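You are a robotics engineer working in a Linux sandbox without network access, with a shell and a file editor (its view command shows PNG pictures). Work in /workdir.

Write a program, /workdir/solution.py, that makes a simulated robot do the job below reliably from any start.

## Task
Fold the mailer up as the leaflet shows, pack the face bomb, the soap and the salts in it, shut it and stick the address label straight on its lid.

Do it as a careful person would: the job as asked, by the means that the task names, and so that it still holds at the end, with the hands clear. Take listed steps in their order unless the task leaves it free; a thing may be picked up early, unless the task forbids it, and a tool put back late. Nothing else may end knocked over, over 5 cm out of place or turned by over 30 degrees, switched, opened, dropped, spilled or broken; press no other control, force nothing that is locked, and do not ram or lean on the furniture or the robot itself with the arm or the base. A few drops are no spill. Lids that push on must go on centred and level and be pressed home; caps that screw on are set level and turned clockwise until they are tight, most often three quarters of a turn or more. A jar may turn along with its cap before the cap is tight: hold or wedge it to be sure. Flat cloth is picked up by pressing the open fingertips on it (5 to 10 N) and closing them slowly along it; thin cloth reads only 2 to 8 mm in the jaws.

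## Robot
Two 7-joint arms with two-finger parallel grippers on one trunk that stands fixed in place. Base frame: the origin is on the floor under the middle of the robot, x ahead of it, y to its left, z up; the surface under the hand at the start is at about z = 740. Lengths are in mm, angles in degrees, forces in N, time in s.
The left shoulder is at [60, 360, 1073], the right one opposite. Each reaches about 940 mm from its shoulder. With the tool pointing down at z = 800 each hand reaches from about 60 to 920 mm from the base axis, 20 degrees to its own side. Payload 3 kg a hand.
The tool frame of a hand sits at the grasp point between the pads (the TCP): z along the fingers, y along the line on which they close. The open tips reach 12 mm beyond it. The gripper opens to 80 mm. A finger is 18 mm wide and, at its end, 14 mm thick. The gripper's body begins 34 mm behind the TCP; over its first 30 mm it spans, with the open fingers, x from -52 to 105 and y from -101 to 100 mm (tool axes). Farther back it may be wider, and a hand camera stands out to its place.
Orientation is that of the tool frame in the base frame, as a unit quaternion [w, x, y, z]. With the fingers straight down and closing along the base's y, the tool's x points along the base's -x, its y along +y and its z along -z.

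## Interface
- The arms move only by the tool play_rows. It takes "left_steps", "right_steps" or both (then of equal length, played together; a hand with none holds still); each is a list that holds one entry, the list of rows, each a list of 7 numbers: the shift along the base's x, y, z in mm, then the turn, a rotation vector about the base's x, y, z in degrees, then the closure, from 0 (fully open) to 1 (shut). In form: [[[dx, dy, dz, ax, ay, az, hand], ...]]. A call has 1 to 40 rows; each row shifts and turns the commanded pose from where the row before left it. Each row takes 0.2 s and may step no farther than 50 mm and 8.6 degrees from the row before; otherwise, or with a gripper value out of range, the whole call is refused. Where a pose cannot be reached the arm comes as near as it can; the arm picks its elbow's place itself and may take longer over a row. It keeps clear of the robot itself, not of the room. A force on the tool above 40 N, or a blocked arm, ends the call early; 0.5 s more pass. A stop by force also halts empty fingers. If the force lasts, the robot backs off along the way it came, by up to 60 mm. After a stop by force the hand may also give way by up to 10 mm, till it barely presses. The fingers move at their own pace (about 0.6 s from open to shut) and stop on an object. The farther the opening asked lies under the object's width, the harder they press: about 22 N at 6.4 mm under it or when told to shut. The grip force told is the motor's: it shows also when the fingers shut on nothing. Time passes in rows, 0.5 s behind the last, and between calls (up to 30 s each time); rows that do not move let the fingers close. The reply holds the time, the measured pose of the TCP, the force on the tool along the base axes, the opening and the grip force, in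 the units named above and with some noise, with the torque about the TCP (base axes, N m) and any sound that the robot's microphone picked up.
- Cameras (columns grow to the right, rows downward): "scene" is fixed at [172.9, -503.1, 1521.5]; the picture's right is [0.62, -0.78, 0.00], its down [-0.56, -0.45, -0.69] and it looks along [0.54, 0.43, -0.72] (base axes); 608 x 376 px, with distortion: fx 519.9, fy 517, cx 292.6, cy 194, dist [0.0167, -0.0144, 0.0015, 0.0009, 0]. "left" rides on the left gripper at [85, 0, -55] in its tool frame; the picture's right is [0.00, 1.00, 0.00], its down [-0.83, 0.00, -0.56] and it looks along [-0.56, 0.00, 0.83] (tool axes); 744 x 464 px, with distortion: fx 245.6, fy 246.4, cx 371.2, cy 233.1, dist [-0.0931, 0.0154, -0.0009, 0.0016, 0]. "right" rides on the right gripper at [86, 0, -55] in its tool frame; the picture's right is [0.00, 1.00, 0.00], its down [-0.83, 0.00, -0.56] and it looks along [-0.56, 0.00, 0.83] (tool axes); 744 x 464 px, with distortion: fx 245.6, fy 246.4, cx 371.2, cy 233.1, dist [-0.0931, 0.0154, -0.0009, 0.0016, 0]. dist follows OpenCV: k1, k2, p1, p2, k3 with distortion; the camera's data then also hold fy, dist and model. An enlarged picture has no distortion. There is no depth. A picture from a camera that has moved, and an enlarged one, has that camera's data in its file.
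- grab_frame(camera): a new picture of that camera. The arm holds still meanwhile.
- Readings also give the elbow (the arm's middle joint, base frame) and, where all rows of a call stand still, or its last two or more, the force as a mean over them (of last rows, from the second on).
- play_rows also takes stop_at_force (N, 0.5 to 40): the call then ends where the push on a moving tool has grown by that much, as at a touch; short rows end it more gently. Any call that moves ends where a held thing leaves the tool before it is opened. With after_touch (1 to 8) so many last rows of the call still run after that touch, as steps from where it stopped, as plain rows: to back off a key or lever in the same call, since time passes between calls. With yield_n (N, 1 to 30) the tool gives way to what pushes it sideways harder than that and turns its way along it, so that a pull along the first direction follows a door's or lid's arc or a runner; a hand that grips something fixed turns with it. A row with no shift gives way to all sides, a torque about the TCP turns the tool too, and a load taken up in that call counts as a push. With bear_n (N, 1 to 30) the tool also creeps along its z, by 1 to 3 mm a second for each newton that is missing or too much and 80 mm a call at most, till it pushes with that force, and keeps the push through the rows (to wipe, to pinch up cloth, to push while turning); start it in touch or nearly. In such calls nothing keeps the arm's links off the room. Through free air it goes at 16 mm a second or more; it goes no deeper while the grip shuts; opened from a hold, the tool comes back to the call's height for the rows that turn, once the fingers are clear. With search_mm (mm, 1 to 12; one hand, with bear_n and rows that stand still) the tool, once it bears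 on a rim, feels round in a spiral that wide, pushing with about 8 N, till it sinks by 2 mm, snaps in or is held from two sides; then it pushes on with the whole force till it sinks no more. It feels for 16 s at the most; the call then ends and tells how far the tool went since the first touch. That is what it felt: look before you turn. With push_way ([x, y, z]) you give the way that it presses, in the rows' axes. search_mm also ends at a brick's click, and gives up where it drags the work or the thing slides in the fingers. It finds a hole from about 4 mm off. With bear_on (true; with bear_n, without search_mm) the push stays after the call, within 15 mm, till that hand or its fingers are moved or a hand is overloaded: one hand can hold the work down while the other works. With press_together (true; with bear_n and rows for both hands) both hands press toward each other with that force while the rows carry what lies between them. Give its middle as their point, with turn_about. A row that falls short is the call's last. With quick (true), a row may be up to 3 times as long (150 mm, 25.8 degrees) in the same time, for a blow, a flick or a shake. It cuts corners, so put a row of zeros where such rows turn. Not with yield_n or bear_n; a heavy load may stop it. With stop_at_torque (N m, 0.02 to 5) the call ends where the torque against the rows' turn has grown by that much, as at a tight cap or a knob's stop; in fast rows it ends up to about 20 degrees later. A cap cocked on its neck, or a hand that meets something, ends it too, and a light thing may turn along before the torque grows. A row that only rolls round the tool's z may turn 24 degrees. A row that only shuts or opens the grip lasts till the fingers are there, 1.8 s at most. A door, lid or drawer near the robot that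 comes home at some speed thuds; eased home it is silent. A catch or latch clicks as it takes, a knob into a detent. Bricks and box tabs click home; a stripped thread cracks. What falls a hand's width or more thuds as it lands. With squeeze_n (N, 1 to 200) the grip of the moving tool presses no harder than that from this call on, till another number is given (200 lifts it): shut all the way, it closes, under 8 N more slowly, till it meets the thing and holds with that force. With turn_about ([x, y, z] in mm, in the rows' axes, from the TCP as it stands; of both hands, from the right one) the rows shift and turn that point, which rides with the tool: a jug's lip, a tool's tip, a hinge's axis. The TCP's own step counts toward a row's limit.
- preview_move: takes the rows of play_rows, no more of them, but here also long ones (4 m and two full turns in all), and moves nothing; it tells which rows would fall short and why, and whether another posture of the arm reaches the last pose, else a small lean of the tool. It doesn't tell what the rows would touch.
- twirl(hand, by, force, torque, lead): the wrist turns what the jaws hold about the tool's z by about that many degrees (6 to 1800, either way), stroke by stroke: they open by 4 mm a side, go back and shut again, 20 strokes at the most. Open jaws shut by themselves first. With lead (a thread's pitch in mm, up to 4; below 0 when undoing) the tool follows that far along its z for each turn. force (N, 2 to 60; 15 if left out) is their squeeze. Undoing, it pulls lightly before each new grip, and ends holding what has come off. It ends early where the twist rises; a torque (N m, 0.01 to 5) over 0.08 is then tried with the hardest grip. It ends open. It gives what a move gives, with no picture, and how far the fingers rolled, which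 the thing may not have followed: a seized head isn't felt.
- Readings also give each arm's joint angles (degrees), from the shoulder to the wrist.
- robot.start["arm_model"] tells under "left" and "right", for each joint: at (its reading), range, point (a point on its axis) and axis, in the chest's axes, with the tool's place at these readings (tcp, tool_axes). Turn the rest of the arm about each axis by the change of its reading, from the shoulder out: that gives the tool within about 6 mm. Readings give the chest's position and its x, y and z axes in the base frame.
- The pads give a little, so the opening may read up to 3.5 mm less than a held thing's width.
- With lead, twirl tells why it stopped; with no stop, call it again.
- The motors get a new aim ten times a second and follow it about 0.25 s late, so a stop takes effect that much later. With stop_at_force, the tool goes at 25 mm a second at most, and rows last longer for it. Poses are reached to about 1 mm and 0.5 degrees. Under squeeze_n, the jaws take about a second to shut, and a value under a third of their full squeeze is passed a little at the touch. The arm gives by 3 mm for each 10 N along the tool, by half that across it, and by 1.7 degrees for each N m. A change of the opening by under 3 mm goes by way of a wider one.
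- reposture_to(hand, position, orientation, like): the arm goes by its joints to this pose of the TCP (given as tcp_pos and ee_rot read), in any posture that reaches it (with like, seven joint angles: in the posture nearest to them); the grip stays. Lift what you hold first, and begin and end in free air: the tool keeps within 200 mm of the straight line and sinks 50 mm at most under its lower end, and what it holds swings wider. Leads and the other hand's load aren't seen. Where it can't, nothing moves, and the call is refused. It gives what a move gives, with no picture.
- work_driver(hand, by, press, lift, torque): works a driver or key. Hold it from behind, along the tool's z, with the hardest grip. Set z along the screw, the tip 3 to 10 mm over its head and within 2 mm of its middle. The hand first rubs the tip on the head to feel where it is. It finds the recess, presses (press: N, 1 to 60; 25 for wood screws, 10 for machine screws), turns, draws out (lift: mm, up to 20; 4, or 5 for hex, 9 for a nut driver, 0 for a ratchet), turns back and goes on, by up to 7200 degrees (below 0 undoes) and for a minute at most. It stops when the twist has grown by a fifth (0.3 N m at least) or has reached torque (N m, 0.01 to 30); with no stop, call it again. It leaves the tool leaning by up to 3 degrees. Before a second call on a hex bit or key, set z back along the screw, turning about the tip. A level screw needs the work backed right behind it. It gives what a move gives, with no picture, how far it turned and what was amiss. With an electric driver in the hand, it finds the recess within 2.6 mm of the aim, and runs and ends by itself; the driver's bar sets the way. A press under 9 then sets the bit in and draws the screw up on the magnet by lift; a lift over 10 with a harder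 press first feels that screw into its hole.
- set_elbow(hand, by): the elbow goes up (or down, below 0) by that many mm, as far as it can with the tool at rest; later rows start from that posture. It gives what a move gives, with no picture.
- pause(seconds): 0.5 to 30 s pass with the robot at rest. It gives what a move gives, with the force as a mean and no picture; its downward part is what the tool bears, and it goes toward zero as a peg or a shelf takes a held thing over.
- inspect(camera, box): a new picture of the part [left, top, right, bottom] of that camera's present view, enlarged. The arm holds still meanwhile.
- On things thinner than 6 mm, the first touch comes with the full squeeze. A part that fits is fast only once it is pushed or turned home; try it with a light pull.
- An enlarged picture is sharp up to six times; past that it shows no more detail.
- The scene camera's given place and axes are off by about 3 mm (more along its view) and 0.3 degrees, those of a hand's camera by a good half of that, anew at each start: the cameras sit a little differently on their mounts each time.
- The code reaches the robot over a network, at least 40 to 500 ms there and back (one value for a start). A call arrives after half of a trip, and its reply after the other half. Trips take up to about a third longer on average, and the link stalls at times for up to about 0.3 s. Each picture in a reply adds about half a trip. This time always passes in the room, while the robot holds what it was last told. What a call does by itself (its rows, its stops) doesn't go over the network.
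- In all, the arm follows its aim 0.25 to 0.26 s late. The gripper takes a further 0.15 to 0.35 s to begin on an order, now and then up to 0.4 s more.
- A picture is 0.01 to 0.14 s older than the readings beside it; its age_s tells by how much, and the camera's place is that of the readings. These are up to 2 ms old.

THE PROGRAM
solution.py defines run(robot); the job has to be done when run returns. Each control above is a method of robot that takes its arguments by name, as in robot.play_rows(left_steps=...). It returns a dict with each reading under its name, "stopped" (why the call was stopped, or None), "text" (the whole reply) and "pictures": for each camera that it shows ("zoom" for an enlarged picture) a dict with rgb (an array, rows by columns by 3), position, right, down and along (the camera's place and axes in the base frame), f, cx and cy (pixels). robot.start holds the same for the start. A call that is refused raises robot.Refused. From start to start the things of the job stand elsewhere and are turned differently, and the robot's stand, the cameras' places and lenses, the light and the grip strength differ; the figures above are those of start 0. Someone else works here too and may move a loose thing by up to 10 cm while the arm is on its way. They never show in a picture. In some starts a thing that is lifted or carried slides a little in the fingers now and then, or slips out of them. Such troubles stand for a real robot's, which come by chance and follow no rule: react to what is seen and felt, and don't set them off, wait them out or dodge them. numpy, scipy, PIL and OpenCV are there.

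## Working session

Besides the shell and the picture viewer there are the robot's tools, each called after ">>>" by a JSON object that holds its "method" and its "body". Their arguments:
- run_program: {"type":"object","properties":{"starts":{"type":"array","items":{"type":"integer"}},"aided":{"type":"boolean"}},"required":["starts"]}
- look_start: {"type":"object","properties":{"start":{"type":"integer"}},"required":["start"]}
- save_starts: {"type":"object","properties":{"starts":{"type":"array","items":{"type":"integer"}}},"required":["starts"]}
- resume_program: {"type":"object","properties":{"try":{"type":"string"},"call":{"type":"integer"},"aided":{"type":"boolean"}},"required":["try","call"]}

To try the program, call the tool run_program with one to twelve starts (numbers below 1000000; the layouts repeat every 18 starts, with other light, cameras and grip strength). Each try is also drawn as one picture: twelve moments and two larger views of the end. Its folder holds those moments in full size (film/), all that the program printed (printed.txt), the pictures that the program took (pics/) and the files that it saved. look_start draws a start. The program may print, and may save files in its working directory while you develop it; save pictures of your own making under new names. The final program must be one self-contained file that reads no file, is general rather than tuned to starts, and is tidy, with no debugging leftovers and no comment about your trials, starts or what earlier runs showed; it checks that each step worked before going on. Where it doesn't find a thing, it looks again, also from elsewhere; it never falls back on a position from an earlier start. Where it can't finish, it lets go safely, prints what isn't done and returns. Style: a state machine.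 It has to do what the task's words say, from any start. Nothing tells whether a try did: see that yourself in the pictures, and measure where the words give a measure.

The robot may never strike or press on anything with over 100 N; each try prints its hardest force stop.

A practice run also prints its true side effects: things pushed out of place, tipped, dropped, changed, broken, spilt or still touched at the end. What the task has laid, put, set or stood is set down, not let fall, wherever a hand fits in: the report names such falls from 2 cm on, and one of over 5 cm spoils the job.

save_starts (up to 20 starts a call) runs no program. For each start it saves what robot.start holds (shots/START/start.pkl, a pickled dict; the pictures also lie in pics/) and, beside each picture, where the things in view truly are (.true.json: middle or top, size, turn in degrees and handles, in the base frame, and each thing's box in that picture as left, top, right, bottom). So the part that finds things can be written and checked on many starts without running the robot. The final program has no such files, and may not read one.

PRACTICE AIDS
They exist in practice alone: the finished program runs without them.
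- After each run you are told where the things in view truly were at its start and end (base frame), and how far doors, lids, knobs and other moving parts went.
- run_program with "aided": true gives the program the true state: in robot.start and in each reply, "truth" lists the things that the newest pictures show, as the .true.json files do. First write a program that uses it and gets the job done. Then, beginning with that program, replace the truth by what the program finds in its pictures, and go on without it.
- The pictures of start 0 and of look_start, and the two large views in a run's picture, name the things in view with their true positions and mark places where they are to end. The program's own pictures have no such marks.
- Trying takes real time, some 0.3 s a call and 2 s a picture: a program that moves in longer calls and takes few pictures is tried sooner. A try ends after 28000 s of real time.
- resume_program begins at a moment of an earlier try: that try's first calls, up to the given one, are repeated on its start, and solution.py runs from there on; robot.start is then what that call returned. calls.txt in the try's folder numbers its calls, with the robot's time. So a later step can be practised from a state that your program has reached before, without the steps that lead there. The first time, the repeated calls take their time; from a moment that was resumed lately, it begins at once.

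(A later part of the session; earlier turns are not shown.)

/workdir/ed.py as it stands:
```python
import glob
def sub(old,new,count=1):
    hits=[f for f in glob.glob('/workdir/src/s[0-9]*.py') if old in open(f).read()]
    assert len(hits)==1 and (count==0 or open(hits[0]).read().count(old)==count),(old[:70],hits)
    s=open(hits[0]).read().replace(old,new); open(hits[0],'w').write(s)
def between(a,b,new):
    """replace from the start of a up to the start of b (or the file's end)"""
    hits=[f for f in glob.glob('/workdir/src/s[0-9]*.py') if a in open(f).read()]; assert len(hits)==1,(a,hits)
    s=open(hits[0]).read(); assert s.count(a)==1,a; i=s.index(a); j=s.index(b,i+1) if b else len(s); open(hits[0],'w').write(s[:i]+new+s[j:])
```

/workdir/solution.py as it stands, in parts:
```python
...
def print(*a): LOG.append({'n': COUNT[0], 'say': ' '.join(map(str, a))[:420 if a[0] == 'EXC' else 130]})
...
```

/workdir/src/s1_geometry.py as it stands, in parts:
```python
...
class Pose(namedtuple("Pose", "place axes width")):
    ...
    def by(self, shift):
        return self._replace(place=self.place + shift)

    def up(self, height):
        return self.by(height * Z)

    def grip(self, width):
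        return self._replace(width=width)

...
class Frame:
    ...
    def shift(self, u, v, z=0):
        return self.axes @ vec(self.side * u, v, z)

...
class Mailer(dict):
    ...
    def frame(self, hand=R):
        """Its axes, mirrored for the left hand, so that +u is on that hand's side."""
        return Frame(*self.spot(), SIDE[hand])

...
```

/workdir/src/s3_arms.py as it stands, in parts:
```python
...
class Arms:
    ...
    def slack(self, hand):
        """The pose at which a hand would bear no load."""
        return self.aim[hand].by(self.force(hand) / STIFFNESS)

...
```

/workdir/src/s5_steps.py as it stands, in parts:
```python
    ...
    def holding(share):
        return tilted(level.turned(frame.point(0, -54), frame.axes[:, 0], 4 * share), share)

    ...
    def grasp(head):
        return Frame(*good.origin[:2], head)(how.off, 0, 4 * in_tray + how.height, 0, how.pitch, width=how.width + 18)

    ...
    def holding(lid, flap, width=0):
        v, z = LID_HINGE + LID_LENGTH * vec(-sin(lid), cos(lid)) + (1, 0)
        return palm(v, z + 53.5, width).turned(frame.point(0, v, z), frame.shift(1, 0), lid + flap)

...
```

```bash
cd /workdir; ./log 083 130 | tail -40; cat lg; cat log
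```

```text
406 shut_lid:1449 R(35,108,19)(-0,-1,3)w59 lid=76 
407 shut_lid:1449 R(35,109,16)(-1,-1,4)w59 lid=83 
408 shut_lid:1449 R(35,109,15)(1,-3,8)w59  
410 shut_lid:1449 R(34,108,14)(2,-3,12)w59 flap=48 
411 shut_lid:1452 R(60,80,160)w59 M(-1,-2,-2) lid=52 
412 park:679 L(-152,-70,230)w80 R(150,-70,229)w80 M(-1,-2,-2)  
413 park:684 M(-1,-2,-2)  
414 park:684 M(-1,-2,-2)  
415 measure:756 M(-1,-2,-2)  
416 measure:756 M(-1,-2,-2)  
   seen (529,-23,256) (-0.4,-1.2,0.0) lid=59
!416 shut lid: the lid stands at 59 degrees
!416 == recover
   seen (528,-23,256) (-0.7,-1.3,-0.1) lid=61 flap=36
!420 == shut lid
421 shut_lid:1436 L(-15,39,249)w76 R(105,109,95)w59  
422 shut_lid:1441 L(-15,-16,148)w76  
423 shut_lid:1442 R(36,94,24)w59  
425 shut_lid:1444 L(-15,-26,131)w76  
426 shut_lid:1444 L(-14,-35,116)w76 lid=58 flap=52 
427 shut_lid:1444 L(-14,-40,100)(1,-2,2)w76 R(36,98,24)(-0,3,2)w59 lid=67 
428 shut_lid:1444 L(-15,-47,87)w76 R(35,101,23)w59 lid=75 
429 shut_lid:1444 L(-13,-51,73)w76 R(35,104,24)(-0,2,2)w59 lid=82 
430 shut_lid:1444 L(-14,-54,67)(1,-0,6)w76 R(35,107,22)w60 lid=85 flap=40 
431 shut_lid:1447 L(-169,-90,151)w76 lid=71 
432 shut_lid:1449 R(35,108,19)(0,-1,3)w60 lid=78 
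433 shut_lid:1449 R(35,108,15)(-1,1,5)w60 lid=83 
434 shut_lid:1449 R(35,108,15)(0,-0,8)w60  
435 shut_lid:1449 R(35,108,14)(1,-2,12)w60  
437 shut_lid:1452 R(62,80,159)w60 M(-0,-2,-1) lid=52 flap=47 
438 park:679 L(-150,-70,230)w80 R(151,-70,229)w80 M(-0,-2,-1)  
439 park:684 M(-0,-2,-1)  
440 park:684 M(-0,-2,-1)  
441 measure:756 M(-0,-3,-1)  
442 measure:756 M(-0,-3,-1)  
   seen (525,-23,255) (-1.0,-1.1,0.2) lid=59
!442 shut lid: the lid stands at 59 degrees
!442 == give up
!442 Not done: shut lid, seat lid, peel label, lay label, press label
t=955 cpu=26
#!/bin/bash
/workdir/log "$@" | grep -v -e look: -e park: -e '^t=' | sed -E 's/^([0-9]+) [a-z_]*_?([a-z]{4}):[0-9]+/\1 \2/; s/ +$//' | cut -c1-140
#!/usr/bin/env python3
"""log RUN[_START] [from [to]] : calls of a run.  log RUN s : summaries of all its starts"""
import sys; sys.path.insert(0,'/workdir/src')
from tv import *
SH={'rock':'rock','front wall':'F','back wall':'B','lid':'lid','flap':'flap'}
for k in HANDS:
    for a,b in(('front ear','fe'),('back ear','be'),('wing','wg'),('outer wall','o'),('wall top','t'),('inner wall','i')): SH[k+' '+a]=b+k[0].upper()
f=lambda a,d=0:'('+','.join('%.*f'%(d,x+0) for x in a)+')'
def show(log,a,b,brief):
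    m=None; fresh={}; seen={}; fr=ROOM; prev={}; line=''; clock=0
    for e in log:
        on=a<=e['n']<=b; clock=e.get('clock',clock)
        if 'say' in e:
            if brief and e['say'][:2]=='==': print('|%s@%d'%(e['say'][3:],e['n']),end=' ')
            elif on: print('!%d'%e['n'],re.sub(r' \(the readings.*','',e['say']),end=' ' if brief else '\n')
            continue
        if 'measure' in e:
            if on and 'after' in e and m:
                k=Mailer(e['after']); d=vec(k['x']-m['x'],k['y']-m['y'],wrap(k['yaw']-m['yaw'])); aided='truth' in log[0]
                if brief: print(' '.join('%s=%.0f'%(SH[n],k[n])+('(true %.0f)'%m[n] if aided and abs(k[n]-m[n])>4 and e['n']-fresh.get(n,0)<3 else '?' if aided and e['n']-fresh.get(n,0)>=3 else '') for n in e['names']),f(d) if aided and np.abs(d).max()>2 else '',end=';')
                else: print('   seen',f([k['x'],k['y'],k['yaw']]),f(d,1),' '.join('%s=%.0f'%(SH[n],k[n]) for n in e['names']))
            continue
        if e.get('mailer'): fr=Mailer(e['mailer']).frame(); m=m or Mailer(e['mailer'])
        o=''
        for t in e.get('truth') or []: fresh[t['name'][7:].replace('tuck ','').replace('lid wing','wing')]=e['n']
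        if m and e.get('truth') and (not brief or e['call']=='grab_frame' or 'park' in dict(e['where'])):
            m=true_mailer(e['truth'],m); d=vec(*fr.local(m.frame().origin)[:2],wrap(m['yaw']-fr.yaw))
            o=('M'+f(d)+' ' if np.abs(d).max()>1.5 else '')+' '.join('%s=%.0f'%(SH[n],m[n]) for n in SH if abs(m[n]-seen.get(n,0))>2.5 and not seen.update({n:m[n]}))
        hs=''
        if 'left_tcp_pos' in e:
            for h in HANDS:
                p=fr.local(pose_of(e,h).point(TIP)); F=vec(*e.get(h+'_mean force',e[h+'_force']))@fr.axes; x=vec(*p,*F,e[h+'_width'])
                if np.abs(x-prev.get(h,0)).max()>2.5: hs+=h[0].upper()+f(p[:2])[:-1]+(',%.1f)' if p[2]<5 else ',%.0f)')%p[2]+(f(F) if np.abs(F).max()>1.8 else '')+('w%.0f'%x[6] if x[6]>.8 else '')+' '; prev[h]=x
        extra=' '.join(l[:130] for l in e['text'].split('\n') if l.startswith(('heard','stopped')) and 'as was asked' not in l or 'of reach' in l or 'fall short' in l)
        extra=re.sub(r' \(the readings are from after the stop\)|; the comm.*|the force on the tool passed its ','',extra)
        extra=re.sub(r'stopped in row . .*the held thing left the tool','',extra)
        extra=re.sub(r'stopped in row (\d+) \((.)\w+ hand\): limit at 40 N',r'JOLT \2 r\1',extra).replace('hand out of reach, approached as far as the arm can','').replace('heard: ','')
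        if brief:
            if extra: print('[%d %s]'%(e['n'],extra),end=' ')
        elif on and (hs or o or extra): print(e['n'],'%s:%d'%[w for w in e['where'] if w[0] not in('move','move_both','view','<listcomp>','pause')][-1],hs+o,extra)
    print('t=%.0f cpu=%.0f'%(clock,[e['cpu'] for e in log if 'cpu' in e][-1]-log[0]['cpu']))
if sys.argv[2:]==['s']:
    for d in sorted(glob.glob('/workdir/runs/%03d_*/S.pkl'%int(sys.argv[1]))): print('>>',d.split('/')[-2]); show(pickle.load(open(d,'rb'))['log'],0,1e9,True)
else: show(load(sys.argv[1]),*[*map(int,sys.argv[2:]),*[0,1e9][len(sys.argv)-2:]],False)
```

View /workdir/runs/083_start130/film.png

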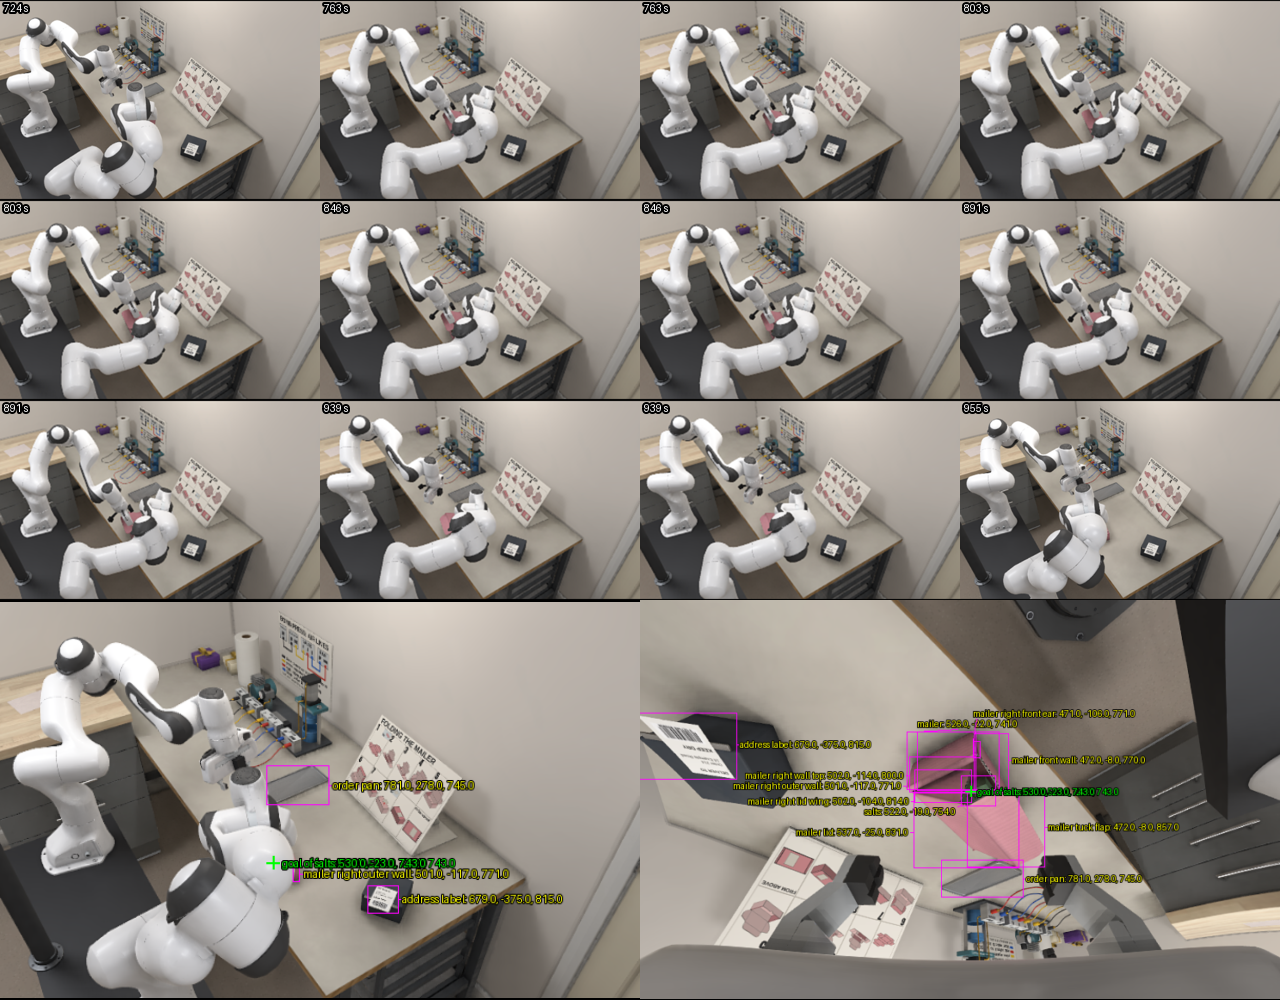

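```bash
cd /workdir; ./lg 083_130 300 372 | grep -v measure:
```

```text
301 run:1661 L(486,133,230)w80 R(466,-166,230)w80
!301 == shut lid
302 shut_lid:1436 L(-17,42,249)w76 R(105,108,94)w60 F=87 B=84 flap=48 feL=90 beL=90 wgL=93 oL=89 tL=90 iL=90 feR=89 beR=89 wgR=93 oR=90 tR=8
303 shut_lid:1440 L(-15,43,190)w76 lid=5 flap=51
304 shut_lid:1441 L(-15,-16,149)(-0,0,2)w76 lid=25 flap=81 tL=86
305 shut_lid:1442 R(35,93,24)(0,2,0)w60 B=89
307 shut_lid:1444 L(-14,-28,133)(-1,-3,5)w76 lid=33 flap=95
308 shut_lid:1444 L(-14,-37,117)(-1,-5,6)w76 R(35,97,27)(1,3,2)w59 lid=42 flap=104
309 shut_lid:1444 L(-14,-43,101)(-0,-4,4)w76 lid=51 flap=109
310 shut_lid:1444 L(-15,-48,87)(-0,-3,2)w76 R(34,102,24)(-1,3,2)w59 M(0,2,-1) lid=56 iL=93
311 shut_lid:1444 L(-15,-53,73)(1,-2,2)w76 R(34,105,26)(0,3,6)w59 M(0,2,-1) lid=62 flap=106
!311 shut lid: the lid is stuck
!311 == recover
312 back_off:673 L(-16,-70,114)w76 M(0,2,-1) B=91 flap=60
313 back_off:675 L(-85,-75,229)w76 M(0,2,-1)
314 back_off:673 R(34,109,67)w59 M(-0,-7,-3) lid=34
315 back_off:675 R(105,114,226)w59 M(-0,-7,-3)
318 sure M(-0,-7,-3)
319 sure M(-0,-7,-3)
   seen (538,-23,263) (0.2,-1.7,-0.5) lid=41 flap=60
!319 == shut lid
320 shut_lid:1436 L(-14,41,250)w76 R(107,109,92)w60 M(-2,-0,0)
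321 shut_lid:1441 L(-16,-16,148)w76 M(-2,0,0)
322 shut_lid:1442 R(38,96,23)(-1,4,4)w60 M(-2,0,0)
323 shut_lid:1444 M(-2,0,0)
324 shut_lid:1444 L(-15,-28,133)(-1,-3,2)w76 R(37,96,23)w60 M(-2,1,-0) lid=44 flap=64
325 shut_lid:1444 L(-15,-37,118)(-4,-7,7)w76 R(38,98,26)(-1,6,3)w59 M(-2,3,-1) lid=55
326 shut_lid:1444 L(-15,-43,102)(-0,-7,4)w76 M(-2,4,-1) lid=67
327 shut_lid:1444 L(-15,-49,88)(0,-7,4)w76 R(38,103,25)(-1,7,6)w59 M(-1,4,-1) lid=72 flap=60
328 shut_lid:1444 L(-16,-52,74)(1,-3,2)w76 R(38,107,25)(-1,5,8)w59 M(-2,4,-1) lid=80
329 shut_lid:1444 L(-15,-55,67)(-1,0,5)w76 M(-1,2,-1) lid=84 flap=46
330 shut_lid:1447 L(-171,-91,150)w76 R(37,107,21)(0,0,3)w60 M(-1,-1,-2) lid=75
331 shut_lid:1449 R(37,107,17)(-0,-0,4)w60 M(-1,-1,-2) lid=82
332 shut_lid:1449 R(37,107,16)(1,-4,11)w60 M(-1,-1,-2)
333 shut_lid:1449 M(-1,-1,-2)
334 shut_lid:1449 R(37,107,15)(2,-3,17)w60 M(-1,-1,-2)
335 shut_lid:1449 R(36,107,14)(3,-3,20)w60 M(-1,-0,-2)
336 shut_lid:1452 R(61,80,157)w60 M(-1,-1,-2) lid=52
340 sure M(-1,-1,-2)
341 sure M(-1,-1,-2)
   seen (536,-23,261) (-0.6,-1.3,-0.1) lid=59
!341 shut lid: the lid stands at 59 degrees
!341 == recover
   seen (536,-23,261) (-0.8,-0.9,-0.2) lid=60 flap=36
!344 == shut lid
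345 shut_lid:1436 L(-14,41,248)w76 R(106,109,94)w59
346 shut_lid:1441 L(-14,-15,148)w76
347 shut_lid:1442 R(36,94,24)w59
349 shut_lid:1444 L(-15,-25,131)w76
350 shut_lid:1444 L(-14,-34,115)w76 R(35,96,26)w59 lid=58 flap=51
351 shut_lid:1444 L(-15,-39,100)w76 R(35,98,23)w59 M(-2,1,-1) lid=68
352 shut_lid:1444 L(-15,-45,86)w76 R(35,101,23)w59 M(-2,2,-0) lid=76
353 shut_lid:1444 L(-15,-49,73)w76 R(34,105,24)w60 lid=82
354 shut_lid:1444 L(-15,-53,67)(-2,1,9)w76 R(36,108,22)(0,2,0)w60 flap=39
355 shut_lid:1447 L(-170,-90,150)w76 R(35,107,22)(0,-0,3)w59 lid=71 flap=51
356 shut_lid:1449 R(35,108,18)(-0,-1,3)w59 lid=77
357 shut_lid:1449 R(35,108,15)(-1,-1,6)w59 lid=83
358 shut_lid:1449 R(35,108,15)(1,-2,9)w59
360 shut_lid:1449 R(35,108,14)(1,-3,13)w59 flap=47
361 shut_lid:1452 R(60,80,160)w59 M(-1,-2,-1) lid=52
364 sure M(-1,-2,-1)
365 sure M(-1,-2,-1)
   seen (534,-23,259) (-0.5,-1.2,-0.1) lid=59
!365 shut lid: the lid stands at 59 degrees
!365 == recover
   seen (534,-23,259) (-0.7,-1.3,-0.1) lid=60 flap=37
!368 == shut lid
369 shut_lid:1436 L(-16,42,249)w76 R(104,108,93)w60
370 shut_lid:1441 L(-16,-15,148)w76
371 shut_lid:1442 R(34,94,24)(-0,2,2)w60
```

```bash
cd /workdir; ./mk final; grep -n "DEV\|truth\|pickle\|open(" solution.py; awk 'length>120' solution.py | wc -l; awk '{print length}' solution.py | sort -n | tail -3; python3 -m pyflakes solution.py 2>&1 | head; wc solution.py; python3 - <<'E'
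import ast,re,collections
s=open('/workdir/solution.py').read()
t=ast.parse(s)
names=set()
for n in ast.walk(t):
    if isinstance(n,(ast.FunctionDef,ast.ClassDef)): names.add(n.name)
    if isinstance(n,ast.Name) and isinstance(n.ctx,ast.Store): names.add(n.id)
    if isinstance(n,ast.Attribute) and isinstance(n.ctx,ast.Store): names.add(n.attr)
    if isinstance(n,ast.alias): names.add(n.asname or n.name)
print([n for n in names if len(re.findall(r'\b'+n+r'\b',s))<2])
E
awk 'length>120 {print FILENAME":"FNR": "$0}' src/s[0-9]*.py
```

```text
7
123
124
124
python3.13: No module named pyflakes
 1609  9242 74237 solution.py
['__missing__', 'run', '__call__']
src/s4_bench.py:179:             self.arms.move(hand, 10, slack, slack.grip(grasp.width), 100, above.by(slack.place - grasp.place), 240, *away)
src/s5_steps.py:212:         arc = [behind(angle, 213, np.interp(angle, (30, 50), (8, 0)), np.interp(angle, (35, 60), (24, 14)), 65 - angle / 2)
src/s5_steps.py:333:             frame(93, -5, 60, -90, 10, width=60), frame(93, -2, 45, -90, 8, width=60), frame(94.5, 4, 24, -90, 6, width=60)]
src/s5_steps.py:383:     job.arms.move(R, frame(170, -20, 150, -80, 25), frame(70, 5, 140, -90, 30), 80, frame(70, 125, 140, -90, 30), rest=10)
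src/s5_steps.py:498:     arms.move(R, frame(170, 30, 260, 0, 20, width=80), holding(-5, 5, 80).up(60), 100, holding(-5, 5, 80), holding(-5, 5),
src/s5_steps.py:625:     arms.move(L, pin.by(frame.shift(-110, 40, 70)), pin.by(frame.shift(-15, 10, 20)), 60, pin.up(6), 10, pin.up(-3), rest=2)
src/s5_steps.py:628:     arms.move(R, 10, free.by(frame.shift(0, -20)), 40, free.by(frame.shift(0, -35, 30)), 240, frame(150, -100, 170, -10))
```

```bash
cd /workdir; PYTHONPATH=. python3 - <<'E'
from ed import *
sub('''slack.grip(grasp.width), 100, above.by(slack.place - grasp.place), 240, *away)''','''slack.grip(grasp.width),
                           100, above.by(slack.place - grasp.place), 240, *away)''')
sub('''np.interp(angle, (35, 60), (24, 14)), 65 - angle / 2)
''','''np.interp(angle, (35, 60), (24, 14)),
                      65 - angle / 2)
''')
sub('''frame(93, -2, 45, -90, 8, width=60), frame(94.5, 4, 24, -90, 6, width=60)]''','''frame(93, -2, 45, -90, 8, width=60),
            frame(94.5, 4, 24, -90, 6, width=60)]''')
sub('''frame(70, 5, 140, -90, 30), 80, frame(70, 125, 140, -90, 30), rest=10)''','''frame(70, 5, 140, -90, 30),
                  80, frame(70, 125, 140, -90, 30), rest=10)''')
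sub('''holding(-5, 5, 80).up(60), 100, holding(-5, 5, 80), holding(-5, 5),
              50, holding''','''holding(-5, 5, 80).up(60),
              100, holding(-5, 5, 80), holding(-5, 5), 50, holding''')
sub('''pin.by(frame.shift(-15, 10, 20)), 60, pin.up(6)''','''pin.by(frame.shift(-15, 10, 20)),
              60, pin.up(6)''')
sub('''free.by(frame.shift(0, -35, 30)), 240, frame(150''','''free.by(frame.shift(0, -35, 30)),
              240, frame(150''')
E
./mk; awk 'length>120 {print FILENAME":"FNR": "$0}' src/s[0-9]*.py
```

```text
(no output)
```

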